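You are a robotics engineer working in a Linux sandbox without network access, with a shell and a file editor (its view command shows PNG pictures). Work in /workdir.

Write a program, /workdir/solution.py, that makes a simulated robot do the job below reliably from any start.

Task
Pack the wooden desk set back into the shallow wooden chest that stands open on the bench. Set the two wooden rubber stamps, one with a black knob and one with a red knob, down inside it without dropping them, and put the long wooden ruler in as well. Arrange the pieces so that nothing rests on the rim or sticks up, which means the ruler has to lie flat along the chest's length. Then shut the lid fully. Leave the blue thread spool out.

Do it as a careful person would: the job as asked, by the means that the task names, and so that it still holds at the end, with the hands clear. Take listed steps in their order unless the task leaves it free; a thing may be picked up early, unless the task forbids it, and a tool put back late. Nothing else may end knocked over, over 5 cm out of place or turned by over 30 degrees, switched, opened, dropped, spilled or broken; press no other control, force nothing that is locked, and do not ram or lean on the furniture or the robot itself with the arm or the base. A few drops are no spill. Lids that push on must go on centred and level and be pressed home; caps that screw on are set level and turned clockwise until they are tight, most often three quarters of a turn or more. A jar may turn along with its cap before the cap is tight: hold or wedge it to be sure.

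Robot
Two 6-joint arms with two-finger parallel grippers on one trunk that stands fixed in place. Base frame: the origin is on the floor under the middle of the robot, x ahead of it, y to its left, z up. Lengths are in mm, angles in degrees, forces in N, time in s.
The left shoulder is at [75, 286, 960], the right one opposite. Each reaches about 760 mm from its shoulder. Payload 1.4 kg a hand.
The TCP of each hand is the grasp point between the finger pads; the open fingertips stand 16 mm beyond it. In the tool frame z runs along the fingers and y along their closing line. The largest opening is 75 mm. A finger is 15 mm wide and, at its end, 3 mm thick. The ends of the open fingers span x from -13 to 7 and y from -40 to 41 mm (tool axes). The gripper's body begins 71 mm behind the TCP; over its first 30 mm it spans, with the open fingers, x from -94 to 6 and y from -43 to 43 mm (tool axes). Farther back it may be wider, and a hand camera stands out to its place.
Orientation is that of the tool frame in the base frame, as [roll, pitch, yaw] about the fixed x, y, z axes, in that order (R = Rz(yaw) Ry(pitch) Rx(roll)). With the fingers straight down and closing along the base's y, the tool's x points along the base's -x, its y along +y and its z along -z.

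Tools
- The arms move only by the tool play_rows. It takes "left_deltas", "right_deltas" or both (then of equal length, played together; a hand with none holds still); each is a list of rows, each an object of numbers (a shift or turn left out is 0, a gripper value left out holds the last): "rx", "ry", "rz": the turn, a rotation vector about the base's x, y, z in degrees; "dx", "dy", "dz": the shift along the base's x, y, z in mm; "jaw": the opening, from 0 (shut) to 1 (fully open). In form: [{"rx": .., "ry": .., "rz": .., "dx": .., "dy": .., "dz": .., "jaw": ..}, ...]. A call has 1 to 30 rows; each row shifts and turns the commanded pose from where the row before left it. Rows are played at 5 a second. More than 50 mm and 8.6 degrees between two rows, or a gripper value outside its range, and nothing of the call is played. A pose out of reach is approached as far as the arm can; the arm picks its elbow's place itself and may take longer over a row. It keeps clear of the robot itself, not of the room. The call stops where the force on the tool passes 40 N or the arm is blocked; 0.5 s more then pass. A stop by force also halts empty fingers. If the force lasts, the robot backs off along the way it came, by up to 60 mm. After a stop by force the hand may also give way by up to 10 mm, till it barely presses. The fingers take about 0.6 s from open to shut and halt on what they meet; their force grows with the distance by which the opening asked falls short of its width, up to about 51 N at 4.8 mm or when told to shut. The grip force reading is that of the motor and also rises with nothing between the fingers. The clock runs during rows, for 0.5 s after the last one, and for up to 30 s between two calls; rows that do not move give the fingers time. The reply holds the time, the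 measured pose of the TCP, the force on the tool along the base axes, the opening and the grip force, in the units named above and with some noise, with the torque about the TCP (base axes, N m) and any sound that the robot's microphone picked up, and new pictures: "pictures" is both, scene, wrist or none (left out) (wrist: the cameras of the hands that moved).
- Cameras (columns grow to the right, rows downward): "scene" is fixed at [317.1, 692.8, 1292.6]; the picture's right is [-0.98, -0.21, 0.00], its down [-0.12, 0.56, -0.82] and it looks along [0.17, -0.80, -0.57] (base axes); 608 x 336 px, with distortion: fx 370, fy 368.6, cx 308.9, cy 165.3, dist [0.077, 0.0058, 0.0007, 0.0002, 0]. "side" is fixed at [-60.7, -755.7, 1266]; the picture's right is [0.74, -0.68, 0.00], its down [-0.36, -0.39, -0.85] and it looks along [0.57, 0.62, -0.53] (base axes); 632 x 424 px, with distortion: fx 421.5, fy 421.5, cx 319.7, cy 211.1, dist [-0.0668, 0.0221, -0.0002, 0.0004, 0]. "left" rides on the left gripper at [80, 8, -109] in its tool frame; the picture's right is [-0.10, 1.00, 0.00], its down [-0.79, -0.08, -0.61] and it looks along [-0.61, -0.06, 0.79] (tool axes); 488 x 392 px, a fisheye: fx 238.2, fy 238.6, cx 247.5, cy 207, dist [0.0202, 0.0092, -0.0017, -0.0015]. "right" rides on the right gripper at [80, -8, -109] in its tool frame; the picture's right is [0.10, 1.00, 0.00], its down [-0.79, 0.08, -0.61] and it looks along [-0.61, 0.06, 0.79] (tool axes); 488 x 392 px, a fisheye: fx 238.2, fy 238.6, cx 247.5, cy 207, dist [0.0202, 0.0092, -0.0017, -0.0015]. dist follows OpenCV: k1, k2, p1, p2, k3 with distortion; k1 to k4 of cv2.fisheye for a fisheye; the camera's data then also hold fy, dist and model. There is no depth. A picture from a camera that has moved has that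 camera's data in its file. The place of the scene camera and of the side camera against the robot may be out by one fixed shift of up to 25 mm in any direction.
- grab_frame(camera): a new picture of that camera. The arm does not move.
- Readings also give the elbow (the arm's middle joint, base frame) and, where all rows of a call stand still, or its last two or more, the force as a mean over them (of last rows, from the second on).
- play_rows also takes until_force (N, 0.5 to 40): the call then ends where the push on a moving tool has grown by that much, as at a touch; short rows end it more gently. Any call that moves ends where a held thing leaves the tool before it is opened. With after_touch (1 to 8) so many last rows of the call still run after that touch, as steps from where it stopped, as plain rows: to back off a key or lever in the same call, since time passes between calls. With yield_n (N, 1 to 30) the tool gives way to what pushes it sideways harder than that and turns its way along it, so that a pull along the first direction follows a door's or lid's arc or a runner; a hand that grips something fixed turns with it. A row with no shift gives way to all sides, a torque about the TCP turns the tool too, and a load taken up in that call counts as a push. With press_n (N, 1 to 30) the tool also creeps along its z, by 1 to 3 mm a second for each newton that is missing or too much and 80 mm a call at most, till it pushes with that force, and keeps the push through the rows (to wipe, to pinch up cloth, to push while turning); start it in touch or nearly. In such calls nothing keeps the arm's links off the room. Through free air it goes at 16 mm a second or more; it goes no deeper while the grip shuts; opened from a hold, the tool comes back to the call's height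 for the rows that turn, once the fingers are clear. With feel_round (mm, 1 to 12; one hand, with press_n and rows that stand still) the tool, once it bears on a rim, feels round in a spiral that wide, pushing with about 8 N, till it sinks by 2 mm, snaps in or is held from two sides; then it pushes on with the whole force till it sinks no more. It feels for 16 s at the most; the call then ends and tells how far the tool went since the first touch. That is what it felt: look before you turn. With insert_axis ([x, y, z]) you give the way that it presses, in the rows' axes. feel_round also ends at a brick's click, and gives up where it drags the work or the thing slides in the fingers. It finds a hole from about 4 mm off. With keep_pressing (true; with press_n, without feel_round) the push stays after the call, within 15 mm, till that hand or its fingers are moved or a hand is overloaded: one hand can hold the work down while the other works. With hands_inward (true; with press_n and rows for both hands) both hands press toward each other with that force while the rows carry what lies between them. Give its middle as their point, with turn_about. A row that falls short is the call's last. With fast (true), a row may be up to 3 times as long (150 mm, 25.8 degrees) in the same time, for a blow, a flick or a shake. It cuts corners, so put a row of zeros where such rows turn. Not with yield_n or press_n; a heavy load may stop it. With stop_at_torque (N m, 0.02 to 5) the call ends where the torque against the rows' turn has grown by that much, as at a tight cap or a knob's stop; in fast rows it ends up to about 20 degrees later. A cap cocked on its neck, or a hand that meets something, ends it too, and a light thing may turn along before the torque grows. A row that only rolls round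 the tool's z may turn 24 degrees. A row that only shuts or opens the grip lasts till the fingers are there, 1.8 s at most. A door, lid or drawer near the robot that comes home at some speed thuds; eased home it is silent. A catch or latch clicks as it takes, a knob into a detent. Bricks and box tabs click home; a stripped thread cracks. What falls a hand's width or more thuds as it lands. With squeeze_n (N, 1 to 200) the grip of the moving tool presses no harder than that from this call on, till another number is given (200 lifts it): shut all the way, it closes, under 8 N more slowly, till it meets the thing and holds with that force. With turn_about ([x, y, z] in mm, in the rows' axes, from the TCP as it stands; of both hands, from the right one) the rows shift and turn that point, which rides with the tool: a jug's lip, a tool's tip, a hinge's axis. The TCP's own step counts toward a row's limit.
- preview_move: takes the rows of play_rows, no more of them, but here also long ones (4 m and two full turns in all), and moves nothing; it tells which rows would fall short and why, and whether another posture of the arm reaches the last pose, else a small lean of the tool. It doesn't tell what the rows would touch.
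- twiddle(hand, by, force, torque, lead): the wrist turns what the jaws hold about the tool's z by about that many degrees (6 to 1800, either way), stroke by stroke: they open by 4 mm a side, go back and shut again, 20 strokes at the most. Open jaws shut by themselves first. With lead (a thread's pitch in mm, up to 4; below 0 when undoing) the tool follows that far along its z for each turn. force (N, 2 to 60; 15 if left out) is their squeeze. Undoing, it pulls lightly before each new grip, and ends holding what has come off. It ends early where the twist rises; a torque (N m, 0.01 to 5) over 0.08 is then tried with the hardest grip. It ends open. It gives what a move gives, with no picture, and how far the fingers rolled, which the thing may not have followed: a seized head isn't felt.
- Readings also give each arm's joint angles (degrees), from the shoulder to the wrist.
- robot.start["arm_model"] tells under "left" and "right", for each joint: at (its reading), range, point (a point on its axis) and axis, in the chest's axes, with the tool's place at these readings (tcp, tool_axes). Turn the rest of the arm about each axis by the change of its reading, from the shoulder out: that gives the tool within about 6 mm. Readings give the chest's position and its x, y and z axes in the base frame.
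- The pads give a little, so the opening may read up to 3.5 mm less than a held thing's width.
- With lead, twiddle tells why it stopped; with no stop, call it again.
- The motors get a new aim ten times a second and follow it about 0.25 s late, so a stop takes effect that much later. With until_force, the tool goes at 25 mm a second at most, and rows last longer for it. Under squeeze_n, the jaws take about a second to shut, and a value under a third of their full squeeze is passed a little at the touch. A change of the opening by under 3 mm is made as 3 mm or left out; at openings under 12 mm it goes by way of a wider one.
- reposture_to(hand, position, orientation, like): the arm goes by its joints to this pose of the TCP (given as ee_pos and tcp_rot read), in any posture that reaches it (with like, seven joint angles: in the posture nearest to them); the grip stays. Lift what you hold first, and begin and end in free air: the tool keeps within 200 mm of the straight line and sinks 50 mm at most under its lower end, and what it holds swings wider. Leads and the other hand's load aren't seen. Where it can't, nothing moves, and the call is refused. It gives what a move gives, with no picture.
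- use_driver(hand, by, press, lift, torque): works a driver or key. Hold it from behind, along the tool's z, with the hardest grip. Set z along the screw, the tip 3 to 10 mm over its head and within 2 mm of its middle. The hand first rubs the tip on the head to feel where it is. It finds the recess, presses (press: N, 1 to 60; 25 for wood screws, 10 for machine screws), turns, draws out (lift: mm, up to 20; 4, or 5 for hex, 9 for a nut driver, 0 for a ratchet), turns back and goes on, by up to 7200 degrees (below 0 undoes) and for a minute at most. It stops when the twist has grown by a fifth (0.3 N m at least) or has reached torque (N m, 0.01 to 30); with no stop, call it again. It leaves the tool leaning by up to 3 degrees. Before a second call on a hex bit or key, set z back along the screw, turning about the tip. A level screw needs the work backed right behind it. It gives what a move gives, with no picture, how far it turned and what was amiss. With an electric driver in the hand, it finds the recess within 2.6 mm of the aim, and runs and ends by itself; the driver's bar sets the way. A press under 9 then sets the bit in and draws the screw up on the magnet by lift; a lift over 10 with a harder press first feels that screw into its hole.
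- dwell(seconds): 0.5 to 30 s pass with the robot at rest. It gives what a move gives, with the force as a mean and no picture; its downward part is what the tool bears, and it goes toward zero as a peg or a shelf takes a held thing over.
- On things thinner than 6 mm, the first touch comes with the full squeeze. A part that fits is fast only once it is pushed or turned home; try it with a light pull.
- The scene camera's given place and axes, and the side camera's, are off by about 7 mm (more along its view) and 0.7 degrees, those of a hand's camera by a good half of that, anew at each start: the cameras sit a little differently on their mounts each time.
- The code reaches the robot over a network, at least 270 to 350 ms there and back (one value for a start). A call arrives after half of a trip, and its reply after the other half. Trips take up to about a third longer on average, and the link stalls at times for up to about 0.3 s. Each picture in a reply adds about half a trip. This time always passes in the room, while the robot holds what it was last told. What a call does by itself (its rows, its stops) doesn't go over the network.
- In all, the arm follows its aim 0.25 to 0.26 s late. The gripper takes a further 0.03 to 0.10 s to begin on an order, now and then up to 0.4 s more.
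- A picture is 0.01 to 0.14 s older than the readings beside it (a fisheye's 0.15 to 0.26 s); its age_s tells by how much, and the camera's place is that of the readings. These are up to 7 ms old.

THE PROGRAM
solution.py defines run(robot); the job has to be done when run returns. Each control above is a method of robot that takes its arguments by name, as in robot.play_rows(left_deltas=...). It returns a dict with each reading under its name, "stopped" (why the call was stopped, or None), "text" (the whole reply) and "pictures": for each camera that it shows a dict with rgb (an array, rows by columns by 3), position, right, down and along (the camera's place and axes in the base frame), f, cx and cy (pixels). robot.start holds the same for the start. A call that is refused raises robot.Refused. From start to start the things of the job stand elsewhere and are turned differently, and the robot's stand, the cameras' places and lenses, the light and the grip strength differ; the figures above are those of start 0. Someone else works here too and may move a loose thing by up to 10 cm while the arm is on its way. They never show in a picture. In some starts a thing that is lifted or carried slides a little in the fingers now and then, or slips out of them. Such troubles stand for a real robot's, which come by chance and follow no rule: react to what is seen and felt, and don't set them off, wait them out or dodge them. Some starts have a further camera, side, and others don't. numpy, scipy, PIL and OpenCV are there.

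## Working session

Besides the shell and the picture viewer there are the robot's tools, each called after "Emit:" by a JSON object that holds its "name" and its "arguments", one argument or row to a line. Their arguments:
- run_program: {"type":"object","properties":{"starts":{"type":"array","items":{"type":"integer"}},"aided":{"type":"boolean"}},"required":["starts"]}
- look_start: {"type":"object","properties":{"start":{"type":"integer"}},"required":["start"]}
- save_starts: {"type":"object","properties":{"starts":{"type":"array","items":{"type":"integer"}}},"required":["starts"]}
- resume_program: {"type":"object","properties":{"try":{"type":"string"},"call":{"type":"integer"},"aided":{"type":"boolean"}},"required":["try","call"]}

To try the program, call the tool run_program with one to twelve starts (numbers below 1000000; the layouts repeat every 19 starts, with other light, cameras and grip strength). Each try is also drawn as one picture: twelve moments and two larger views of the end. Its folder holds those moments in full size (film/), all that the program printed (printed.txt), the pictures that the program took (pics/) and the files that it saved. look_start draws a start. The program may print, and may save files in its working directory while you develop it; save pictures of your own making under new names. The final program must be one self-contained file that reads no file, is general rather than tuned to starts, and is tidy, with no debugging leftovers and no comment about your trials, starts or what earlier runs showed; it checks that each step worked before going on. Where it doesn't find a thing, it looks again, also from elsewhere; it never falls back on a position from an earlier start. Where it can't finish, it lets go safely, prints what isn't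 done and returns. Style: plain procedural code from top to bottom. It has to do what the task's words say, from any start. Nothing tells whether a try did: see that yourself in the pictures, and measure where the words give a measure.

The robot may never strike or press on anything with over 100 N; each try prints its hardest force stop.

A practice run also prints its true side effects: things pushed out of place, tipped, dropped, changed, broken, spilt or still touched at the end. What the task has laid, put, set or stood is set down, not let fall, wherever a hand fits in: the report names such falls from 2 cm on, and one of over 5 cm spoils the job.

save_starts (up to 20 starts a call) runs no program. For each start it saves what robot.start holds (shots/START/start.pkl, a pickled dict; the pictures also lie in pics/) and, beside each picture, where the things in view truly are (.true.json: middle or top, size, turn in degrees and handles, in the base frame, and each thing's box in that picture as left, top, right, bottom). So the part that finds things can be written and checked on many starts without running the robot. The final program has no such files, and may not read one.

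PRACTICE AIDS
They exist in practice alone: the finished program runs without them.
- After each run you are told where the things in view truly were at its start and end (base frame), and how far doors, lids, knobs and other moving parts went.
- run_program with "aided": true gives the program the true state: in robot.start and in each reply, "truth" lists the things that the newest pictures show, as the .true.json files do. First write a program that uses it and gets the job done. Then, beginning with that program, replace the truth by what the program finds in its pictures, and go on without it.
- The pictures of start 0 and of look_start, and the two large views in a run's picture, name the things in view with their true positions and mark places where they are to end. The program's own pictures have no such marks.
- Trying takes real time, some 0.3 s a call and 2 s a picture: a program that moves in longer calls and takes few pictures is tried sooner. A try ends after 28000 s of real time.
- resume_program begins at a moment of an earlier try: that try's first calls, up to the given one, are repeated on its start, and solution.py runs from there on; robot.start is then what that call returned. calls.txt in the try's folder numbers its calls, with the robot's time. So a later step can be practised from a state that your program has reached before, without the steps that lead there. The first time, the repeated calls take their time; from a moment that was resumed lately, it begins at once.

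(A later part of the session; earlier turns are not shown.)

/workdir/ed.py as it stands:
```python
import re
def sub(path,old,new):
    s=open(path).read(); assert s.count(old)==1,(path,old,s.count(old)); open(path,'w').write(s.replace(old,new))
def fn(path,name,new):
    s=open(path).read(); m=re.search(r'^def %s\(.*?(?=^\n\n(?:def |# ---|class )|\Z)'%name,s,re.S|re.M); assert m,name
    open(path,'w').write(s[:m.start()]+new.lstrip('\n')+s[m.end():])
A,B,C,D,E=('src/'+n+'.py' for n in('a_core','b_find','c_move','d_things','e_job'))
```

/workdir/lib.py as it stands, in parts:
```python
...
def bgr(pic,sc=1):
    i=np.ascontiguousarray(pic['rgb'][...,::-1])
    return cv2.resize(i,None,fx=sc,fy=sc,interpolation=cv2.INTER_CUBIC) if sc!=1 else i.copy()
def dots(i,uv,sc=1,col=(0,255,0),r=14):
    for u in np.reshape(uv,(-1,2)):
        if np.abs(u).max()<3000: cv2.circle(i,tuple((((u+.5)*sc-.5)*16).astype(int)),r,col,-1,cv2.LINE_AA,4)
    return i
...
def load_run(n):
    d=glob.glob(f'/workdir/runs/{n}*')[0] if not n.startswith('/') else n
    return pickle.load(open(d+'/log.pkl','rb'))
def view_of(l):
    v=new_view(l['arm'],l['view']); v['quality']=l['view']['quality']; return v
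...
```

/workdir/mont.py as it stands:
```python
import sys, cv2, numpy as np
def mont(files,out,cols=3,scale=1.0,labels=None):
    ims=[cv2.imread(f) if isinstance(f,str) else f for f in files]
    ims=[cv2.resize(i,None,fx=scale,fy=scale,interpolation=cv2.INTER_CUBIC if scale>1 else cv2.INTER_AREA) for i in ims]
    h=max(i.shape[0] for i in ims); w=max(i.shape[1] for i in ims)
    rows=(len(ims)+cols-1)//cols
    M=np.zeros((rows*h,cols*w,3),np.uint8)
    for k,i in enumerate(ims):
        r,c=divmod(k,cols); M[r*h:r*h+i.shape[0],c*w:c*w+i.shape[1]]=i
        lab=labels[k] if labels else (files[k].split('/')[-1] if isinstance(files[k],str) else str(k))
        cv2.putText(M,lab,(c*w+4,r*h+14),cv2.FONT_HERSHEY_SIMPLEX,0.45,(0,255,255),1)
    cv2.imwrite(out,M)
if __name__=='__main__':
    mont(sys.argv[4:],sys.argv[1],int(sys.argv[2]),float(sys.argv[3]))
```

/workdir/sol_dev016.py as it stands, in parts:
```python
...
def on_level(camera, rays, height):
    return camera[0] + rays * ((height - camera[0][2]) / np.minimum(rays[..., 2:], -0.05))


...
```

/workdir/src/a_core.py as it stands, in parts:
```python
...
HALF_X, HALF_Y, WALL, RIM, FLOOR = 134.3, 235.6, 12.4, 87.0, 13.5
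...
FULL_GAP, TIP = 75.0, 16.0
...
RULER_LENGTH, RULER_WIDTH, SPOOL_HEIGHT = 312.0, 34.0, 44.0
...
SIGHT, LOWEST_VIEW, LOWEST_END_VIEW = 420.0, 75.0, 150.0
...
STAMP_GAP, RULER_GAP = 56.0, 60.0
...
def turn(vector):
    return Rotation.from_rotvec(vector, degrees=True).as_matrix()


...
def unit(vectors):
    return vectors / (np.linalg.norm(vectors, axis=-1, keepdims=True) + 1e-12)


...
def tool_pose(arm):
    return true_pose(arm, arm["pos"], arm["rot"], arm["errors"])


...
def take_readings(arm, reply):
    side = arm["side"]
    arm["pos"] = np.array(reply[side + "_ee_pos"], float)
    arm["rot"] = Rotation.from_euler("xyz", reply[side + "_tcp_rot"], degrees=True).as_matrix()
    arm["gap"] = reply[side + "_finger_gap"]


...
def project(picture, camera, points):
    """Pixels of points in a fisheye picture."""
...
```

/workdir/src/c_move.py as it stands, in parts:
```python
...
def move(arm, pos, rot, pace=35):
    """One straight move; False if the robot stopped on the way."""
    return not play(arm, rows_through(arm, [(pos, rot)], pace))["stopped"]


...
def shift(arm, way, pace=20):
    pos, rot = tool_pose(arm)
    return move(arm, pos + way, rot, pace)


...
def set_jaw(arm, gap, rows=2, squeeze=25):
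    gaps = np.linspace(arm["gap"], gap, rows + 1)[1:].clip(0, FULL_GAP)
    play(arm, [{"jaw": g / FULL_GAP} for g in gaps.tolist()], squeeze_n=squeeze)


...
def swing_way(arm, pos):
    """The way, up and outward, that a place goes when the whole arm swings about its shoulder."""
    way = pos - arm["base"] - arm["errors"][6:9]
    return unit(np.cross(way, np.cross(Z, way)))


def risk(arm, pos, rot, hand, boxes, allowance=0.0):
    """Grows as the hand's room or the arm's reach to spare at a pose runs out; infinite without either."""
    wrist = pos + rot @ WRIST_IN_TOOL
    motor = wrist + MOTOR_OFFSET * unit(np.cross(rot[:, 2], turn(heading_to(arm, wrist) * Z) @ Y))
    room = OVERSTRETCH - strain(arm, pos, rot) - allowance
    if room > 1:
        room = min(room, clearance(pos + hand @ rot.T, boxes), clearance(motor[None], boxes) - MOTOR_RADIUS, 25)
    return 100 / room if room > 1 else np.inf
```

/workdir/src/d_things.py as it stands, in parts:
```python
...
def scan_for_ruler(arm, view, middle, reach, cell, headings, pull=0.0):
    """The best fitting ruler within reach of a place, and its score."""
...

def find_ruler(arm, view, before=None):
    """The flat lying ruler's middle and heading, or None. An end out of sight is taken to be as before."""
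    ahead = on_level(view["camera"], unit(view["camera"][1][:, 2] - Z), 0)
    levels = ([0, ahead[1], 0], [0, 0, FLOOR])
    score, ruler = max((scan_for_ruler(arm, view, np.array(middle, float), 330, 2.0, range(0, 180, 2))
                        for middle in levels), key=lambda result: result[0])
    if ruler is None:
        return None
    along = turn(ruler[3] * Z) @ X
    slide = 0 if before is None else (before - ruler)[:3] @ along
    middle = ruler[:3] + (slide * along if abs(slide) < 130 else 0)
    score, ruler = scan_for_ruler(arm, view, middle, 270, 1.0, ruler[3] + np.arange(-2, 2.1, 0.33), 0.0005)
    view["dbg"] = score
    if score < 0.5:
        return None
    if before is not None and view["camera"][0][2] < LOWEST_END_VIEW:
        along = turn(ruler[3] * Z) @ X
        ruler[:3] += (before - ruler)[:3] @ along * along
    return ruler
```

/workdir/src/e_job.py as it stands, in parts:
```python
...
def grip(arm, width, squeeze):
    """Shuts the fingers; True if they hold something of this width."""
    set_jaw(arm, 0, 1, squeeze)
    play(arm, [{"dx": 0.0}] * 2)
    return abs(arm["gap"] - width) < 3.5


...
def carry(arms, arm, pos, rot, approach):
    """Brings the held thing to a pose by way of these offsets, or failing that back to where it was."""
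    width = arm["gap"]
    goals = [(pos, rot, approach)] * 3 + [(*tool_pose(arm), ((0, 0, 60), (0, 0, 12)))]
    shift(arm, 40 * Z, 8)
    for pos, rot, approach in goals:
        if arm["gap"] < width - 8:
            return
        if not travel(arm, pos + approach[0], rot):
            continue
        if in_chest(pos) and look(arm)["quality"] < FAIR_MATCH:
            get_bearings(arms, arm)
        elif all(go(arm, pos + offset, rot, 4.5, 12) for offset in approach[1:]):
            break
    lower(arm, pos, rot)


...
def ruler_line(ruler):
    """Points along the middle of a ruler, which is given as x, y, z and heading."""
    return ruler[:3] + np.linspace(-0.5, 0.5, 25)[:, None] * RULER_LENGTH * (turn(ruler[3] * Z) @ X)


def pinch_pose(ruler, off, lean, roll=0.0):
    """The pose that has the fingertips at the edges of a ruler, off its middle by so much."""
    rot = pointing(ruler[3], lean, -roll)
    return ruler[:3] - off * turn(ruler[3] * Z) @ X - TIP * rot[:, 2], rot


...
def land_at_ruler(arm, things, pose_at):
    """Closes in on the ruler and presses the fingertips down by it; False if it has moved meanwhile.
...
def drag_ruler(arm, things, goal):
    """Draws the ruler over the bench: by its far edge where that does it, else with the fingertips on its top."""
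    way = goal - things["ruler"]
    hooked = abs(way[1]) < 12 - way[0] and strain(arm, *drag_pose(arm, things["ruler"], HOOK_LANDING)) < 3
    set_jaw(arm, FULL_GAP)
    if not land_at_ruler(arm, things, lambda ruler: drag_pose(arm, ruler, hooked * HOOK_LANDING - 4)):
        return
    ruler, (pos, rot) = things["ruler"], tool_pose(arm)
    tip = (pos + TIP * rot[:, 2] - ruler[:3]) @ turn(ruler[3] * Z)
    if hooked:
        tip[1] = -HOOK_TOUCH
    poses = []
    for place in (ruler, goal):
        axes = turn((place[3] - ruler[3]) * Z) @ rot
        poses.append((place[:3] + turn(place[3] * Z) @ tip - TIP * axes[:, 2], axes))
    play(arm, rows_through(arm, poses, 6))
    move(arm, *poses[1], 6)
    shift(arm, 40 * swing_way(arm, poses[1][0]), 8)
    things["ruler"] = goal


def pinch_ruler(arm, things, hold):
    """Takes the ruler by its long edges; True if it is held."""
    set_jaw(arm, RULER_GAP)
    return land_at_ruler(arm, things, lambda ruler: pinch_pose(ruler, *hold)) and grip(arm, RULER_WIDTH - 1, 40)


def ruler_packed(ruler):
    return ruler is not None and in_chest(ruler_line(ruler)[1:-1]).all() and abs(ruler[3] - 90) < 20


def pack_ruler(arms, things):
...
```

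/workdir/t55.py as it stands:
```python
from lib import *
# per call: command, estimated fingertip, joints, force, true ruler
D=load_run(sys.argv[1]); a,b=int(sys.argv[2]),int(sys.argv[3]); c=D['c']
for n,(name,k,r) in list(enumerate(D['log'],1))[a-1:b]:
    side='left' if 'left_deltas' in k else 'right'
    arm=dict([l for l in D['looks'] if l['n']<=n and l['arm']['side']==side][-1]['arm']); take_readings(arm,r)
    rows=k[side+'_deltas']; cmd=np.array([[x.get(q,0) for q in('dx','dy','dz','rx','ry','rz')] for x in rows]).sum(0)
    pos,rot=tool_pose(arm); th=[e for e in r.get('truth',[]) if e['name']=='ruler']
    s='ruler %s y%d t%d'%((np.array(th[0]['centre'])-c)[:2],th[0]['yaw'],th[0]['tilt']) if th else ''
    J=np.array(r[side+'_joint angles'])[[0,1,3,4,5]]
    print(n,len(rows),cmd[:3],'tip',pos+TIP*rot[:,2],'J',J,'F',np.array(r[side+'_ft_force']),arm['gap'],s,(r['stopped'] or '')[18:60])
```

```bash
cd /workdir && grep -h "plan_ruler" runs/022_start1{17,25,20,24}/trace.txt | cut -c1-120; python t55.py 022_start117 90 116 | cut -c1-180; echo; python t55.py 022_start125 98 147 | cut -c1-180
```

```text
[85 154.8] plan_ruler right  0 -> ([ -50. -402.    0.   90.],(60,10),-20,25) at [-256.  -415.   532.5] gap 56.3
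[102 190.2] plan_ruler right  1 -> ([ -61.  -411.     0.    90.3],(80,15),-32,15) at [ -35.3 -399.7  177.9] gap 75.0
[94 165.9] plan_ruler right  0 -> ([ -35. -402.    0.   82.],(100,25),-24,30) at [-262.9 -524.3  529.9] gap 55.9
[109 195.8] plan_ruler right  1 -> ([ -35. -402.    0.   82.],(100,25),-24,30) at [ -13.4 -396.   179.8] gap 74.7
[127 225.0] plan_ruler right  2 -> ([ -43.7 -411.1    0.    83. ],(100,25),-24,30) at [  -8.8 -400.   172.6] gap 74.7
[59 110.2] plan_ruler right  0 -> ([  20. -402.    0.   82.],(40,5),-48,0) at [ 54.   68.6 164.5] gap 56.6
[69 131.7] plan_ruler right  1 -> ([  35. -402.    0.   82.],(40,5),-48,0) at [  -1.9 -439.4  168.1] gap 74.9
[78 150.4] plan_ruler right  2 -> ([  35. -402.    0.   82.],(40,5),-48,0) at [  68.  -468.9  164. ] gap 74.9
[88 169.7] plan_ruler right  3 -> ([  35. -402.    0.   82.],(40,5),-48,0) at [  70.  -467.8  164. ] gap 74.9
[103 199.1] plan_ruler right  4 -> ([  23.9 -400.2    0.    85. ],(40,5),-48,0) at [  20.7 -399.2  175.5] gap 74.9
[97 176.3] plan_ruler right  0 -> ([ -40. -402.    0.   90.],(100,20),-20,25) at [-255.9 -515.1  527.2] gap 56.2
[116 212.8] plan_ruler right  1 -> ([ -47.1 -417.     0.    89.7],(100,20),-20,25) at [  -9.4 -395.9  176.5] gap 74.9
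90 5 [  1.1   3.7 -88.5] tip [  41.7 -432.2   75.6] J [-5.2 88.  68.9 -6.5 87.5] F [-7.1  0.7  6.6] 75.0 ruler [   0. -425.] y-90 t0 
91 1 [0. 0. 0.] tip [  42.3 -432.3   75.6] J [-5.2 88.1 68.7 -6.5 87.4] F [-3.2 -0.1  3.6] 75.0 ruler [   0. -425.] y-90 t0 
92 4 [ -0.2   0.1 -58.2] tip [  43.9 -431.8   18.2] J [ -5.2 101.6  53.8  -5.6  87.2] F [-5.4  0.   5.5] 75.0 ruler [   0. -425.] y-90 t0 
93 1 [0. 0. 0.] tip [  44.  -431.7   18.3] J [ -5.2 101.6  53.8  -5.6  87.2] F [-4.5 -0.3  4.5] 75.0 ruler [   0. -425.] y-90 t0 
94 1 [-3.  -0.5 -0.8] tip [  42.1 -430.9   16.5] J [ -5.3 101.9  53.1  -4.5  86.8] F [-9.4  1.1  8.3] 75.0 ruler [   0. -425.] y-90 t0 
95 5 [-17.7   0.2 -16.5] tip [  27.2 -429.8    4. ] J [ -5.2 102.3  57.2  -9.3  87.1] F [-2.7 -0.1  3.7] 75.0 ruler [   0. -425.] y-90 t0 
96 2 [-5.7 -0.7 -6.6] tip [  27.9 -432.     3.1] J [ -5.4 102.5  57.2  -9.9  87.1] F [-7.9  1.4 11. ] 75.0 ruler [   0. -425.] y-90 t0 
97 12 [-55.5  29.   -0.8] tip [ -13.3 -409.2    4.9] J [ -2.5  97.2  78.3 -29.5  89.4] F [ 3.2 -2.1 -0.7] 75.0 ruler [ -36. -414.] y-90 t0 
98 3 [-14.1   6.1  -0.6] tip [ -22.9 -403.2    4.8] J [ -1.8  96.1  79.2 -26.7  89.4] F [ 4.4 -2.1 -1.5] 74.9 ruler [ -46. -411.] y-90 t0 
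99 6 [29.4 -0.9 27.3] tip [ -36.6 -400.     7.3] J [ -1.6  94.3  77.1 -15.5  89.2] F [-1.   0.6 -2.7] 75.0 ruler [ -62. -409.] y-90 t0 
100 3 [0 0 0] tip [ -36.4 -399.9    7.4] J [ -1.5  94.3  77.1 -15.5  89.2] F [-0.9 -0.4 -3. ] 75.0 ruler [ -62. -409.] y-90 t0 
101 8 [ -0.6   0.  153.6] tip [ -27.9 -399.6  163.7] J [ -1.5  63.  100.2  -8.2  89.1] F [ 4.2 -0.6 -3.8] 75.0 ruler [ -62. -409.] y-90 t0 
102 1 [0. 0. 0.] tip [ -28.  -399.6  163.6] J [ -1.5  63.  100.2  -8.2  89.1] F [ 2.3 -0.1 -3.5] 75.0 ruler [ -62. -409.] y-90 t0 
103 2 [0 0 0] tip [ -30.2 -398.4  163. ] J [ -1.4  63.  100.2  -7.8  88.9] F [ 2.  -0.5 -2.4] 60.0 ruler [ -62. -409.] y-90 t0 
104 13 [ -7.  -95.5   1.5] tip [ -41.  -489.7  168. ] J [-13.5  72.   71.3  42.8  74.7] F [-7.1  2.5  3.5] 60.0 ruler [ -62. -409.] y-90 t0 
105 5 [ -4.5  -4.7 -96.9] tip [ -45.9 -494.7   71.9] J [-14.1  89.6  58.8  38.1  75.3] F [-5.9  1.8  4.6] 60.0 ruler [ -62. -409.] y-90 t0 
106 1 [0. 0. 0.] tip [ -46.4 -494.9   72. ] J [-14.1  89.6  58.8  38.1  75.3] F [-4.1  2.   2.9] 60.0 ruler [ -62. -409.] y-90 t0 
107 4 [ -1.5  -1.6 -58.7] tip [ -46.9 -496.1   14.3] J [-14.1 103.3  43.4  39.2  75.6] F [-5.4  1.7  5.5] 60.0 ruler [ -62. -409.] y-90 t0 
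108 1 [0. 0. 0.] tip [ -47.3 -496.3   13.7] J [-14.1 103.5  43.3  39.3  75.6] F [-4.4  2.6  3.7] 60.0 ruler [ -62. -409.] y-90 t0 
109 5 [-17.    4.  -16.6] tip [ -55.  -494.7    3.4] J [-14.2 103.2  47.4  34.7  75.6] F [ 5.8 -0.8  1.3] 60.0 ruler [ -62. -409.] y-90 t0 
110 3 [-12.    3.1  -8.7] tip [ -55.9 -494.4    3.6] J [-14.2 102.4  49.2  33.1  75.5] F [ 5.7 -0.3  5. ] 60.0 ruler [ -62. -409.] y-90 t0 
111 1 [0 0 0] tip [ -63.5 -494.4    2.3] J [-14.3 102.3  49.8  33.9  75.8] F [0.1 1.2 8.5] 32.8 ruler [ -61. -408.] y-90 t0 
112 2 [0. 0. 0.] tip [ -63.5 -494.4    2.3] J [-14.3 102.3  49.8  33.9  75.8] F [-0.3  1.5  8.5] 32.8 ruler [ -61. -408.] y-90 t0 
113 5 [-0.1  0.  39.9] tip [ -82.9 -489.8   18.6] J [-14.4  95.6  61.9  29.9  75.8] F [ 3.1 -1.5 -4.3] 32.9 ruler [ -81. -404.] y-90 t1 
114 8 [ -0.6   0.2 141.1] tip [ -80.6 -490.3  159.3] J [-14.4  68.   83.7  35.7  75.8] F [ 6.  -2.1 -5. ] 32.9 ruler [ -79. -405.] y-90 t1 
115 11 [ 46.9 373.6  -1.7] tip [ -29.  -110.2  168. ] J [33.7 74.6 68.8 18.  85.5] F [-6.9 -4.7  3.8] 32.9 ruler [-31. -26.] y-89 t15 
116 2 [ -2.8   0.2 -37.1] tip [ -34.8 -111.9  129.7] J [34.  80.9 65.1 16.3 85.9] F [-2.7 -2.8  2.9] 32.9 ruler [-35. -30.] y-90 t14 

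98 14 [ 296.7   89.1 -371.8] tip [  39.6 -429.6  165.6] J [ 8.1 72.7 81.4 -5.5 95.9] F [-0.6 -0.5  0.1] 74.7 ruler [   0. -425.] y-90 t0 
99 5 [ -0.7  -0.3 -90. ] tip [  39.1 -429.3   76.8] J [ 8.1 90.2 67.3 -8.9 95.9] F [-6.9 -0.8  7. ] 74.7 ruler [   0. -425.] y-90 t0 
100 1 [0. 0. 0.] tip [  40.4 -429.4   77.6] J [ 8.  90.2 67.3 -9.  95.9] F [-3.6 -0.1  3.2] 74.7 ruler [   0. -425.] y-90 t0 
101 4 [ -1.8  -0.6 -59.8] tip [  41.  -430.    18.1] J [  8.  104.9  50.3  -6.9  96.1] F [-1.9 -0.3  4.7] 74.7 ruler [   0. -425.] y-90 t0 
102 5 [-18.5  -2.1 -17.9] tip [  25.6 -431.8    2.7] J [  8.1 106.   53.  -10.6  96.3] F [2.3 0.4 0.8] 74.7 ruler [   0. -425.] y-90 t0 
103 2 [-6.  -0.6 -5.3] tip [  23.7 -431.7    0.7] J [  8.1 106.2  53.4 -11.4  96.3] F [-5.6 -0.6 10.6] 74.7 ruler [   0. -425.] y-90 t0 
104 8 [-36.2  26.    0.6] tip [  -4.4 -413.     2.5] J [ 13.1 102.7  65.4 -20.5 105.6] F [ 2.8 -0.9 -1.8] 74.7 ruler [ -28. -413.] y-94 t0 
105 2 [-8.6  7.3 -0.3] tip [  -8.8 -406.7    1.7] J [ 13.8 102.3  65.2 -18.4 105.4] F [-1.5 -3.8  4.5] 74.4 ruler [ -32. -410.] y-94 t0 
106 6 [27.7  5.4 28.4] tip [ -13.6 -401.4    7. ] J [ 13.9 100.6  62.5  -8.4 103.8] F [-2.4 -0.8  0.3] 74.7 ruler [ -39. -409.] y-96 t0 
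107 3 [0 0 0] tip [ -13.4 -401.2    7.2] J [ 13.9 100.6  62.5  -8.3 103.8] F [ 1.2 -0.3 -3.5] 74.7 ruler [ -39. -409.] y-96 t0 
108 8 [ -0.4  -0.1 154.7] tip [  -3.5 -397.1  166.9] J [ 14.1  68.5  89.1  -3.8 103.8] F [ 6.4  0.9 -5. ] 74.7 ruler [ -39. -409.] y-96 t0 
109 1 [0. 0. 0.] tip [  -4.4 -397.3  166.6] J [ 14.1  68.5  89.4  -3.9 103.8] F [ 3.9  0.5 -3.9] 74.7 ruler [ -39. -409.] y-96 t0 
110 2 [0 0 0] tip [  -4.4 -397.1  166.7] J [ 14.1  68.4  89.4  -3.8 103.8] F [ 2.9  0.1 -2.6] 74.7 ruler [ -39. -409.] y-96 t0 
111 1 [ 20.4 -25.9  -4.1] tip [  23.1 -418.6  175.4] J [10.  70.1 81.4  2.6 99.6] F [-6.1 -0.2  4.3] 74.7 ruler [ -39. -409.] y-96 t0 
112 1 [ -6.5  -5.4 -13.1] tip [  11.8 -423.8  157. ] J [ 9.7 72.3 80.9  3.2 99.5] F [-8.4 -1.5  5.4] 74.7 ruler [ -39. -409.] y-96 t0 
113 5 [  5.   -0.3 -82.4] tip [  14.9 -424.7   75.2] J [ 9.6 88.7 66.9  0.9 99.6] F [-4.4  0.   4.7] 74.7 ruler [ -39. -409.] y-96 t0 
114 1 [0. 0. 0.] tip [  15.4 -424.    75.4] J [ 9.6 88.7 66.9  0.9 99.6] F [-2.7  0.9  3.1] 74.7 ruler [ -39. -409.] y-96 t0 
115 4 [-15.5   1.5 -54.5] tip [   6.6 -421.1   19.2] J [  9.3 103.   47.   11.3  97.7] F [1.7 0.3 1.8] 74.7 ruler [ -39. -409.] y-96 t0 
116 1 [-7.3 -1.2 -1.3] tip [  -6.3 -423.5   13.6] J [  9.3 102.4  50.   10.4  97.8] F [ 2.   0.2 -0.3] 74.7 ruler [ -39. -409.] y-96 t0 
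117 1 [5.3 1.1 3.6] tip [  -3.8 -422.8   14.1] J [  9.4 103.   48.1  11.8  97.8] F [-3.1 -0.1  1.6] 74.7 ruler [ -39. -409.] y-96 t0 
118 1 [2.8 0.4 2.9] tip [  -2.3 -422.3   14.8] J [  9.4 102.7  48.8  10.9  97.7] F [ 5.8  0.6 -5.2] 74.7 ruler [ -39. -409.] y-96 t0 
119 1 [0. 0. 0.] tip [  -2.5 -422.4   14.7] J [  9.3 102.7  48.8  10.9  97.7] F [ 1.5  1.1 -1. ] 74.7 ruler [ -39. -409.] y-96 t0 
120 4 [-15.1  -2.  -14.8] tip [  -7.7 -422.7    9.8] J [  9.4 102.2  52.5   6.5  97.7] F [1.2 0.3 1.5] 74.7 ruler [ -39. -409.] y-96 t0 
121 3 [-12.5  -2.1 -11.9] tip [ -17.7 -424.8   -0. ] J [  9.3 103.1  53.2   5.6  97.6] F [-5.9  0.   8.8] 74.7 ruler [ -40. -408.] y-96 t0 
122 5 [ 4.6 18.   0.3] tip [ -14.5 -413.    -0.6] J [ 11.  104.6  49.5   8.3  99.4] F [-5.7 -3.   7.2] 74.7 ruler [ -40. -408.] y-97 t0 
123 2 [1.2 6.6 0.6] tip [ -13.  -406.9   -1.1] J [ 11.6 105.3  47.7   9.4  99.7] F [-4.2 -3.3  7.3] 74.7 ruler [ -40. -408.] y-97 t0 
124 5 [27.5  5.1 28.6] tip [  -6.7 -402.7    7.2] J [ 11.8 107.5  38.7  19.1  99.4] F [ 9.4  1.1 -8.6] 74.7 ruler [ -43. -408.] y-97 t0 
125 3 [0 0 0] tip [  -0.4 -401.5   12. ] J [ 11.8 107.1  38.5  18.8  99.4] F [ 6.7  0.9 -6.3] 74.7 ruler [ -43. -408.] y-97 t0 
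126 8 [ -0.5  -0.1 148.3] tip [  -3.1 -401.1  157.3] J [11.9 74.3 72.3 18.2 99.3] F [-1.9 -1.2 -2.8] 74.7 ruler [ -43. -408.] y-97 t0 
127 1 [0. 0. 0.] tip [  -2.5 -401.   157.9] J [11.9 74.3 72.3 18.2 99.3] F [ 0.6 -0.3 -2.9] 74.7 ruler [ -43. -408.] y-97 t0 
128 2 [0 0 0] tip [  -2.2 -400.8  157.9] J [12.  74.3 72.2 18.2 99.3] F [-0.7 -0.8 -1.6] 61.0 ruler [ -43. -408.] y-97 t0 
129 14 [ -34.7 -109.     7.5] tip [ -33.5 -506.2  173.4] J [-6.  73.9 67.1 45.4 65.5] F [-0.3  0.5  0.9] 61.0 ruler [ -43. -408.] y-97 t0 
130 1 [ -7.6  -4.5 -13. ] tip [ -37.8 -510.4  163.3] J [-6.6 74.2 69.5 42.1 65.6] F [1.5 0.3 1.6] 61.0 ruler [ -43. -408.] y-97 t0 
131 5 [ -2.7  -0.6 -91.7] tip [ -43.9 -509.7   68.1] J [-6.5 92.4 55.1 39.3 65.8] F [-6.9  1.5  5.9] 61.0 ruler [ -43. -408.] y-97 t0 
132 1 [0. 0. 0.] tip [ -43.4 -509.3   68.4] J [-6.4 92.3 55.1 39.2 65.8] F [-2.2  0.   3.7] 61.0 ruler [ -43. -408.] y-97 t0 
133 4 [  1.7  -1.6 -55.1] tip [ -48.6 -511.3    8.3] J [ -6.6 107.8  36.6  42.6  66.3] F [ 7.8 -0.9 -6.9] 61.0 ruler [ -43. -408.] y-97 t0 
134 1 [6.7 0.2 4.7] tip [ -43.2 -512.5    7.5] J [ -6.6 109.1  33.6  43.6  66.3] F [ 4.3  0.5 -3.2] 61.0 ruler [ -43. -408.] y-97 t0 
135 1 [1.5 1.4 5.7] tip [ -44.2 -511.1   16.3] J [ -6.5 105.4  39.8  41.   66.3] F [-8.2  0.7  7.1] 61.0 ruler [ -43. -408.] y-97 t0 
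136 1 [ 2.5  0.  -2.9] tip [ -34.9 -511.8   15.5] J [ -6.5 107.9  34.1  43.3  66.3] F [ 5.3 -1.  -4.4] 61.0 ruler [ -43. -408.] y-97 t0 
137 1 [-6.4  0.8 -1.8] tip [ -44.2 -511.5   12.6] J [ -6.6 106.5  38.2  41.4  66.1] F [-4.7  1.   2.6] 61.0 ruler [ -43. -408.] y-97 t0 
138 1 [0. 0. 0.] tip [ -42.4 -511.7   13.6] J [ -6.6 106.5  37.9  41.4  66.1] F [-5.3  0.   2.8] 61.0 ruler [ -43. -408.] y-97 t0 
139 1 [ 8.4 -0.4  0.1] tip [ -37.3 -511.5   11.8] J [ -6.5 111.   28.2  47.2  66.1] F [ 5.  -0.1 -3.5] 61.0 ruler [ -43. -408.] y-97 t0 
140 1 [ 3.3 -0.5  1.5] tip [ -32.2 -511.3   14.2] J [ -6.4 112.8  23.7  49.7  66.1] F [ 5.5 -0.5 -4. ] 61.0 ruler [ -43. -408.] y-97 t0 
141 5 [-19.1   0.2 -17.3] tip [ -30.2 -513.2    9.2] J [ -6.6 108.4  35.1  39.8  66.1] F [-9.4  1.5  6.8] 61.0 ruler [ -43. -408.] y-97 t0 
142 5 [-23.5   2.2 -13.3] tip [ -63.6 -509.3   -2.4] J [ -6.8 108.4  38.6  41.5  65.5] F [-8.9  1.8 11.3] 60.7 ruler [ -43. -408.] y-97 t0 
143 1 [0 0 0] tip [ -55.6 -510.3   -2.7] J [ -6.9 109.   37.2  40.8  65.3] F [-0.8 -0.9  4.2] 32.9 ruler [ -45. -407.] y-98 t0 
144 2 [0. 0. 0.] tip [ -55.7 -509.6   -3. ] J [ -6.8 109.   37.2  40.8  65.3] F [-0.6 -0.1  6.3] 32.9 ruler [ -45. -407.] y-98 t0 
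145 5 [-0.   0.  39.9] tip [ -85.2 -508.1   14.2] J [-7.  99.6 55.1 35.3 65.5] F [-1.8  0.4 -1.9] 32.9 ruler [ -87. -402.] y-98 t5 
146 8 [ -0.6   0.1 146.5] tip [ -73.7 -509.5  165.9] J [-7.  69.8 79.3 39.8 65.6] F [ 5.1 -1.  -3.8] 32.9 ruler [ -58. -407.] y-98 t2 
147 11 [ 54.8 362.7 -19.8] tip [ -23.3 -131.3  172.5] J [39.7 79.7 66.1  2.2 89.1] F [-7.8 -6.7  5.1] 32.9 ruler [-19. -34.] y-91 t31 
```

```bash
cd /workdir && sed -n '/plan_ruler/,/pinch_ruler/p' runs/022_start120/trace.txt | sed 's/bl(.*) re([^)]*)//' | cut -c1-170 | head -70
```

```text
[59 110.2] plan_ruler right  0 -> ([  20. -402.    0.   82.],(40,5),-48,0) at [ 54.   68.6 164.5] gap 56.6
[62 118.0]     go [   4.7 -438.   175. ] True calls 1 err [ 3.2  2.4 12.5] [-0.7 -1.1 -0.4]
[63 120.0]     go [   4.7 -438.    88. ] True calls 1 err [-0.2  0.2 -2.7] [ 0.3  0.7 -0.1]
[64 121.1]   look#17 right [   4.5 -437.7   85.4] q 0.67 inn [0.  0.2 0.1] gap 74.9  ru(0,-425,0 y-90 t0) lid 92.0
[64 121.1] find_ruler right 1.43/0.00 [   1.  -432.1    0.    90.3] -> [  -1.  -433.1    0.    90. ] 
[65 124.3] MOVED ruler [   0. -425.] [  68. -461.] -90.0
[65 124.3]     go [   2.7 -439.    30. ] True calls 1 err [-0.3  0.2  0.4] [0.1 0.3 0. ]
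[66 125.3]   look#18 right [   2.3 -438.7   30.5] q 0.54 inn [-0.1  0.   0.1] gap 74.9  ru(68,-461,0 y-90 t0) lid 92.0
[66 125.3] find_ruler right 0.01/0.00 [  -1.  -433.1    0.    90. ] -> None 
[66 125.3] land_at_ruler right   -> False at [   2.3 -438.7   30.5] gap 74.9
[66 125.3] drag_ruler right  [  20. -402.    0.   82.] -> None at [   2.3 -438.7   30.5] gap 74.9
[69 131.7]   look#19 right [  -1.9 -439.4  168.1] q 0.68 inn [-0.6  0.2  0. ] gap 74.9  ru(68,-461,0 y-90 t0) lid 92.0
[69 131.7] find_ruler right 0.97/0.00 [  -1.  -433.1    0.    90. ] -> [  70.2 -468.1    0.    90.3] 
[69 131.7] plan_ruler right  1 -> ([  35. -402.    0.   82.],(40,5),-48,0) at [  -1.9 -439.4  168.1] gap 74.9
[71 136.8]     go [  72.7 -473.8  175. ] True calls 1 err [ 3.1 -0.   7.5] [-0.3 -0.7  0.1]
[72 138.7]     go [  72.7 -473.8   89.3] True calls 1 err [ 2.5 -2.2  2.3] [-0.1  0.   0.4]
[73 139.7]   look#20 right [  75.7 -475.8   92. ] q 0.69 inn [0.6 0.2 0.3] gap 74.9  ru(68,-461,0 y-90 t0) lid 92.0
[73 139.7] find_ruler right 1.14/0.00 [  70.2 -468.1    0.    90.3] -> [  69.  -466.     0.    90.3] 
[74 142.9]     go [  71.5 -471.8   31.3] True calls 1 err [-0.   0.1 -2.1] [0.2 0.1 0.1]
[75 144.0]   look#21 right [  71.7 -471.8   29.6] q 0.54 inn [ 0.2 -0.1  0.3] gap 74.9  ru(68,-461,0 y-90 t0) lid 92.0
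[75 144.0] find_ruler right 0.39/0.00 [  69.  -466.     0.    90.3] -> None 
[75 144.0] land_at_ruler right   -> False at [  71.7 -471.8   29.6] gap 74.9
[75 144.0] drag_ruler right  [  35. -402.    0.   82.] -> None at [  71.7 -471.8   29.6] gap 74.9
[78 150.4]   look#22 right [  68.  -468.9  164. ] q 0.70 inn [ 0.1  0.6 -0.2] gap 74.9  ru(68,-461,0 y-90 t0) lid 92.0
[78 150.4] find_ruler right 1.18/0.00 [  69.  -466.     0.    90.3] -> [  72.  -466.     0.    90.3] 
[78 150.4] plan_ruler right  2 -> ([  35. -402.    0.   82.],(40,5),-48,0) at [  68.  -468.9  164. ] gap 74.9
[80 155.3]     go [  74.5 -471.7  175. ] True calls 0 err [-7.2  3.2  0.3] [ 0.5  0.7 -0. ]
[82 158.2]     go [  74.5 -471.7   89.3] True calls 2 err [ 0.6 -0.3 -1.2] [ 0.1 -0.1  0. ]
[83 159.3]   look#23 right [  75.2 -472.    88.2] q 0.69 inn [0.1 0.  0.1] gap 74.9  ru(68,-461,0 y-90 t0) lid 92.0
[83 159.3] find_ruler right 1.16/0.00 [  72.  -466.     0.    90.3] -> [  70.  -464.     0.    90.3] 
[84 162.2]     go [  72.5 -469.7   31.3] True calls 1 err [-0.8  0.9 -0.5] [0.2 0.  0.3]
[85 163.3]   look#24 right [  71.9 -468.9   31. ] q 0.52 inn [ 0.2 -0.1  0.1] gap 74.9  ru(68,-461,0 y-90 t0) lid 92.0
[85 163.3] find_ruler right 0.45/0.00 [  70.  -464.     0.    90.3] -> None 
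[85 163.3] land_at_ruler right   -> False at [  71.9 -468.9   31. ] gap 74.9
[85 163.3] drag_ruler right  [  35. -402.    0.   82.] -> None at [  71.9 -468.9   31. ] gap 74.9
[88 169.7]   look#25 right [  70.  -467.8  164. ] q 0.73 inn [-0.1  0.4 -0.3] gap 74.9  ru(68,-461,0 y-90 t0) lid 92.0
[88 169.7] find_ruler right 1.19/0.00 [  70.  -464.     0.    90.3] -> [  71.  -466.     0.    90.3] 
[88 169.7] plan_ruler right  3 -> ([  35. -402.    0.   82.],(40,5),-48,0) at [  70.  -467.8  164. ] gap 74.9
[90 174.4]     go [  73.6 -471.7  175. ] True calls 0 err [-3.5  3.6  0.8] [ 0.2  0.4 -0.2]
[92 177.3]     go [  73.6 -471.7   89.3] True calls 2 err [-0.   0.6  0.6] [-0.   0.2  0.2]
[93 178.5]   look#26 right [  73.6 -471.1   89.9] q 0.69 inn [0. 0. 0.] gap 74.9  ru(68,-461,0 y-90 t0) lid 92.0
[93 178.5] find_ruler right 1.15/0.00 [  71.  -466.     0.    90.3] -> [  70.  -463.     0.    90.3] 
[94 181.5]     go [  72.5 -468.7   31.3] True calls 1 err [ 0.6 -1.3  1.4] [-0.3 -0.3  0.3]
[95 182.6]   look#27 right [  73.2 -470.1   32.8] q 0.00 inn [ 0.1 -0.1  0.1] gap 74.9  ru(68,-461,0 y-90 t0) lid 92.0
[95 182.6] find_ruler right 0.60/0.00 [  70.  -463.     0.    90.3] -> [  70.  -463.     0.    90.3] 
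[95 182.6]     go [  72.5 -468.7   31.3] True calls 0 err [ 0.7 -1.4  1.5] [-0.3 -0.3  0.3]
[97 187.1] land_at_ruler right   -> True at [  66.6 -467.4   19.8] gap 74.9
[98 190.6] MOVED ruler [  69. -461.] [  55. -405.] -93.0
[100 194.1] MOVED ruler [  45. -400.] [  23. -394.] -95.0
[100 194.1] drag_ruler right  [  35. -402.    0.   82.] -> None at [  16.1 -398.5   22.4] gap 74.9
[103 199.1]   look#28 right [  20.7 -399.2  175.5] q 0.64 inn [-0.1  0.  -0.1] gap 74.9  ru(23,-394,0 y-95 t0) lid 92.0
[103 199.1] find_ruler right 1.18/0.00 [  35. -402.    0.   82.] -> [  23.9 -400.2    0.    85. ] 
[103 199.1] plan_ruler right  4 -> ([  23.9 -400.2    0.    85. ],(40,5),-48,0) at [  20.7 -399.2  175.5] gap 74.9
[105 207.0]     go [  34.4 -447.1  175. ] True calls 1 err [5.2 1.9 8.1] [ 0.5 -1.   0.2]
[106 208.9]     go [  34.4 -447.1   87. ] True calls 1 err [-0.8  0.7  0.3] [0.4 0.3 0.1]
[107 210.0]   look#29 right [  33.8 -446.5   87.3] q 0.00 inn [ 0.2 -0.1  0.1] gap 60.1  ru(23,-394,0 y-95 t0) lid 92.0
[107 210.0] find_ruler right 0.73/0.00 [  23.9 -400.2    0.    85. ] -> [  22.5 -404.1    0.    84.6] 
[108 213.0]     go [  32.7 -451.    29. ] True calls 1 err [-1.   1.  -1.5] [-0.3  0.   0.1]
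[109 214.1]   look#30 right [  31.7 -450.    27.5] q 0.00 inn [0. 0. 0.] gap 60.1  ru(23,-394,0 y-95 t0) lid 92.0
[109 214.1] find_ruler right 0.57/0.00 [  22.5 -404.1    0.    84.6] -> [  23.2 -404.2    0.    84.3] 
[109 214.1]     go [  33.2 -451.    29. ] True calls 0 err [-1.5  1.  -1.5] [-0.3  0.   0.4]
[111 218.6] land_at_ruler right   -> True at [  23.9 -448.1   17.8] gap 60.1
[113 221.7] pinch_ruler right  (40,5) -> True at [  16.7 -447.4   17.2] gap 32.8
```

```bash
cd /workdir && cat > e8.py <<'EOF'
from ed import *
fn(D,'find_ruler','''
def find_ruler(arm, view, before=None):
    """The flat lying ruler's middle and heading, or None. Where its ends do not show, they are taken to be as before."""
    ahead = on_level(view["camera"], unit(view["camera"][1][:, 2] - Z), 0)
    levels = ([0, ahead[1], 0], [0, 0, FLOOR])
    score, ruler = max((scan_for_ruler(arm, view, np.array(middle, float), 330, 2.0, range(0, 180, 2))
                        for middle in levels), key=lambda result: result[0])
    if ruler is None:
        return None
    along = turn(ruler[3] * Z) @ X
    slide = 0 if before is None else (before - ruler)[:3] @ along
    middle = ruler[:3] + (slide * along if abs(slide) < 130 else 0)
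    score, ruler = scan_for_ruler(arm, view, middle, 270, 1.0, ruler[3] + np.arange(-2, 2.1, 0.33), 0.0005)
    view["dbg"] = score
    if ruler is None or before is None:
        return ruler if score > 0.5 else None
    if view["camera"][0][2] < LOWEST_END_VIEW:
        along = turn(ruler[3] * Z) @ X
        ruler[:3] += (before - ruler)[:3] @ along * along
    return ruler if score > (0.2 if np.linalg.norm((ruler - before) * [1, 0.4, 1, 3]) < 10 else 0.5) else None
''')
sub(E,'''    poses = []
    for place in (ruler, goal):''','''    poses = []
    for place in (ruler, goal):''')
sub(E,'''    move(arm, *poses[1], 6)
    shift(arm, 40 * swing_way(arm, poses[1][0]), 8)
''','''    ease_off(arm, 50)
''')
sub(C,'''def risk(arm''','''def ease_off(arm, by):
    """Takes the load off the hand. A straight lift would first draw it toward the robot, as the joints stick."""
    shift(arm, by * swing_way(arm, tool_pose(arm)[0]), 8)


def risk(arm''')
fn(E,'pinch_ruler','''
def pinch_ruler(arm, things, hold):
    """Takes the ruler by its long edges; True if it is held."""
    set_jaw(arm, RULER_GAP)
    if not land_at_ruler(arm, things, lambda ruler: pinch_pose(ruler, *hold)):
        return False
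    held = grip(arm, RULER_WIDTH - 1, 40)
    ease_off(arm, 30)
    return held
''')
sub(E,'''    shift(arm, 40 * Z, 8)
    for pos, rot, approach''','''    ease_off(arm, 14)
    shift(arm, 40 * Z, 8)
    for pos, rot, approach''')
EOF
python e8.py && cat > t61.py <<'EOF'
from lib import *
D=load_run('022_start120'); ims=[]
for k,before in ((18,[-1,-433,0,90]),(21,[69,-466,0,90.3]),(24,[70,-464,0,90.3]),(30,[22.5,-404,0,84.6])):
    l=D['looks'][k]; v=view_of(l); r=find_ruler(l['arm'],v,np.array(before,float)); print(k,r,v.get('dbg'),l['truth']['ruler'])
    i=bgr(v,1)
    if r is not None: dots(i,project(v,v['camera'],ruler_line(r)+3*Z),1,r=24)
    ims.append(i)
cv2.imwrite('v/a.png',np.vstack([np.hstack(ims[:2]),np.hstack(ims[2:])]))
EOF
python t61.py
```

```text
18 None 0.0141546 {'p': array([  68., -461.,    1.]), 'yaw': -90.0, 'tilt': 0, 'foot': 0.0}
21 [  69.  -466.     0.    90.6] 0.39222696 {'p': array([  68., -461.,    1.]), 'yaw': -90.0, 'tilt': 0, 'foot': 0.0}
24 [  70.  -464.     0.    90.6] 0.45352796 {'p': array([  68., -461.,    1.]), 'yaw': -90.0, 'tilt': 0, 'foot': 0.0}
30 [  23.2 -404.1    0.    84.3] 0.572347 {'p': array([  23., -394.,    1.]), 'yaw': -95.0, 'tilt': 0, 'foot': 0.0}
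```

View /workdir/v/a.png

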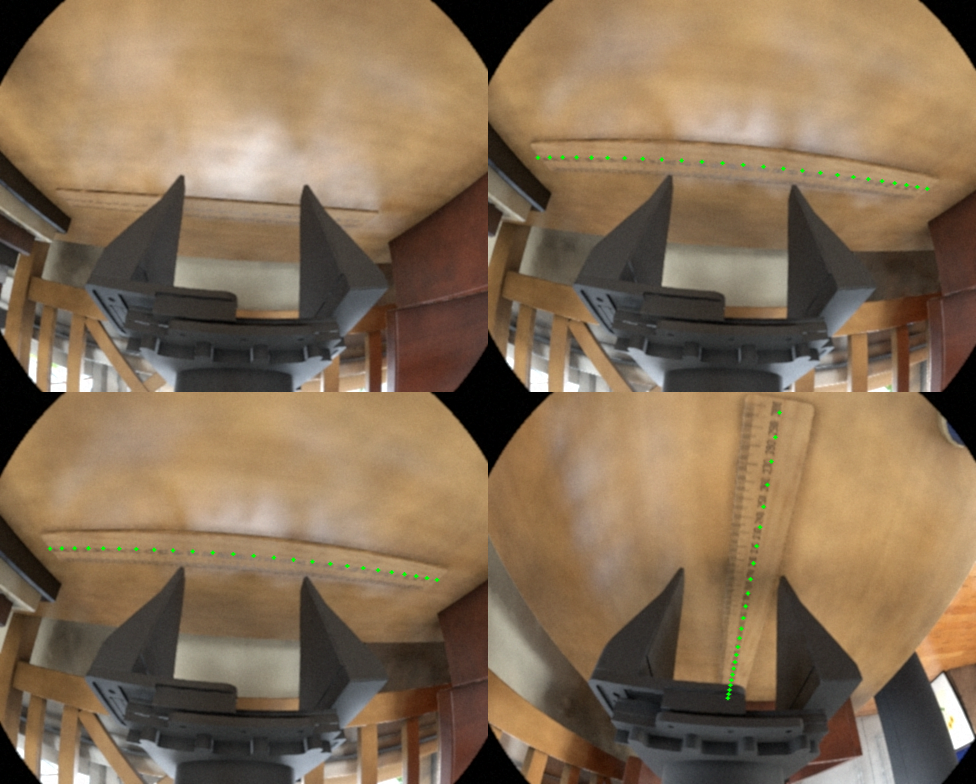

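```bash
cd /workdir && cat > t62.py <<'EOF'
from lib import *
for run in sorted(sum([glob.glob('/workdir/runs/%s_*'%p) for p in sys.argv[1:]],[])):
    D=load_run(run); L=D['log']
    idx=[i for i,(nm,k,r) in enumerate(L) if 25<=len(k.get('left_deltas',k.get('right_deltas',[])))<=30 and -2<list(k.values())[0][0].get('dx',0)<-0.9 and abs(list(k.values())[0][0].get('dy',0))<.3 and abs(list(k.values())[0][0].get('dz',0))<.8]
    if not idx: continue
    i=idx[-1]; side='left' if 'left_deltas' in L[i][1] else 'right'
    arm=dict([l for l in D['looks'] if l['arm']['side']==side][-1]['arm']); s=''
    for j in (i-1,i):
        take_readings(arm,L[j][2]); pos,rot=tool_pose(arm)
        low=min((pos+TIP*rot[:,2]+sg*arm['gap']/2*rot[:,1] for sg in(-1,1)),key=lambda p:p[2])
        lid=[e['now'] for e in L[j][2].get('truth',[]) if e['name']=='silverware chest lid']
        s+=' low %s F %s lid %s |'%(low-[-HALF_X,0,RIM],np.array(L[j][2][side+'_ft_force']),lid)
    print(run[-12:],side[0],s,[j-i for j in range(len(L)) if 'thud' in L[j][2].get('text','')],'lean %d'%np.degrees(np.arctan2(rot[0,2],-rot[2,2])))
EOF
python t62.py 016 019 022 | cut -c1-200; grep -l "get_bearings" runs/02*/trace.txt | head -3
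```

```text
016_start106 l  low [ 7.  70.9  2.7] F [-2.2 -0.6 -0.5] lid [2.8] | low [-13.   62.   14.4] F [ 2.1 -0.4 -0.4] lid [-0.0] | [0] lean 49
016_start108 l  low [  7.7 110.5   3.5] F [-0.8 -0.6 -0.5] lid [2.9] | low [-18.5 103.9  13.5] F [-0.3 -0.6  1.4] lid [-0.0] | [0] lean 48
016_start117 l  low [ 7.1 70.9  5. ] F [-1.3  1.2 -1.6] lid [2.9] | low [-16.5  66.7  11.1] F [ 1.6  0.5 -1.3] lid [-0.0] | [] lean 48
016_start118 l  low [  6.5 151.7   7. ] F [-5.2 -1.5  5.8] lid [3.4] | low [-20.5 144.2   6. ] F [0.4 0.7 0. ] lid [-0.0] | [0] lean 44
016_start119 l  low [  5.2 192.5   5.2] F [-5.  -0.7  2.5] lid [3.1] | low [-18.5 180.5   7.3] F [0.4 0.9 0.5] lid [-0.0] | [] lean 44
016_start120 r  low [   4.6 -191.     6.3] F [-7.3  3.3  9.8] lid [2.2] | low [ -17.6 -182.5    6.9] F [0.6 0.1 0.9] lid [-0.0] | [] lean 40
016_start121 l  low [ 7.9 70.9  4.4] F [-0.7  1.1  0.8] lid [3.6] | low [-21.1  62.5   9.2] F [ 1.3  0.4 -0.1] lid [-0.0] | [0] lean 48
016_start122 l  low [  7.8 110.6   3.9] F [-1.   0.  -0.2] lid [3.1] | low [-15.9 105.7  12.7] F [ 0.7 -0.8  0.4] lid [-0.0] | [0] lean 48
016_start123 l  low [  7.4 110.1   3.2] F [-1.3  1.2  2.5] lid [3.0] | low [-17.6 105.6  13.1] F [1.3 0.5 1.8] lid [-0.0] | [0] lean 48
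016_start126 l  low [  4.8 152.4   6.5] F [-5.6 -1.1  6.8] lid [2.9] | low [-13.9 144.9   8.2] F [ 0.5 -0.2  1.3] lid [-0.0] | [] lean 40
019_start118 l  low [  5.9 152.9   7.3] F [-4.6 -2.6  4.7] lid [3.5] | low [-16.2 140.7   6.7] F [0.8 0.2 1.4] lid [-0.0] | [0] lean 44
019_start119 l  low [  5.7 192.1   5. ] F [-2.8  1.6  1.3] lid [3.5] | low [-20.  181.6   8. ] F [ 0.7 -0.2  2.2] lid [-0.0] | [] lean 44
019_start121 l  low [ 8.1 70.7  3.8] F [-2.2  1.6  0. ] lid [3.5] | low [-21.2  63.1   7.7] F [ 0.2  0.1 -0.2] lid [-0.0] | [] lean 48
019_start122 l  low [  7.2 110.4   5. ] F [-1.  0.  1.] lid [3.3] | low [-14.9 105.1  13.6] F [ 0.6 -0.4  0.1] lid [-0.0] | [0] lean 48
019_start124 l  low [ 7.6 70.8  3.2] F [-0.5  0.8 -1.4] lid [2.5] | low [-11.7  61.7  16.9] F [ 1.5 -0.9  2.9] lid [-0.0] | [0] lean 49
019_start126 l  low [  4.5 152.    5.9] F [-4.8 -0.4  5.1] lid [3.4] | low [-12.4 147.    5.9] F [-0.5  1.7  1.6] lid [-0.0] | [] lean 39
019_start127 l  low [ 8.3 69.9  4.4] F [-0.2 -0.8 -1.1] lid [3.2] | low [-19.4  68.1   9.3] F [ 0.8 -0.5 -0.9] lid [-0.0] | [0] lean 48
019_start128 l  low [ 6.2 70.4  3.4] F [-2.1  1.2  0.5] lid [3.4] | low [-10.7  62.9  16.7] F [ 1.4 -0.3 -0.1] lid [-0.0] | [0] lean 49
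019_start129 l  low [  8.7 149.5  16.8] F [-14.6  -9.8  31.3] lid [-0.0] | low [-34.2 146.4 -13.3] F [ 0.9 -0.1  0.3] lid [-0.0] | [-12] lean 35
019_start130 l  low [  5.9 151.6   5.6] F [-2.8 -0.2  3.2] lid [3.6] | low [-19.3 142.1   6. ] F [1.2 0.2 0.7] lid [-0.0] | [0] lean 44
022_start117 l  low [ 7.5 70.6  4.2] F [-1.7  1.   1.2] lid [2.8] | low [-21.   68.1   8.8] F [ 1.2 -0.5 -2.6] lid [-0.0] | [] lean 48
022_start120 r  low [   4.9 -190.9    6.6] F [-5.6  2.4  6.3] lid [2.3] | low [ -17.6 -183.2    6.6] F [1.8 0.7 0.4] lid [-0.0] | [] lean 40
022_start124 l  low [ 7.3 70.8  4.2] F [-1.8  1.3  1.8] lid [2.4] | low [-11.2  62.6  17.2] F [ 2.1 -0.3  1.8] lid [-0.0] | [0] lean 49
022_start125 l  low [ 7.1 70.1  2.8] F [-2.6  0.   4.2] lid [2.7] | low [-13.6  63.6  15.2] F [0.9 0.3 1.3] lid [-0.0] | [0] lean 49
022_start127 l  low [  7.5 110.6   4. ] F [ 0.  -0.7 -3.9] lid [3.0] | low [-19.  104.9  12.9] F [1.1 0.6 0.5] lid [-0.0] | [0] lean 49
022_start129 l  low [  8.8 150.7  16.4] F [-11.5  -9.3  28.8] lid [-0.0] | low [-31.7 144.7 -12.6] F [ 1.2 -0.6  2.1] lid [-0.0] | [-12] lean 35
```

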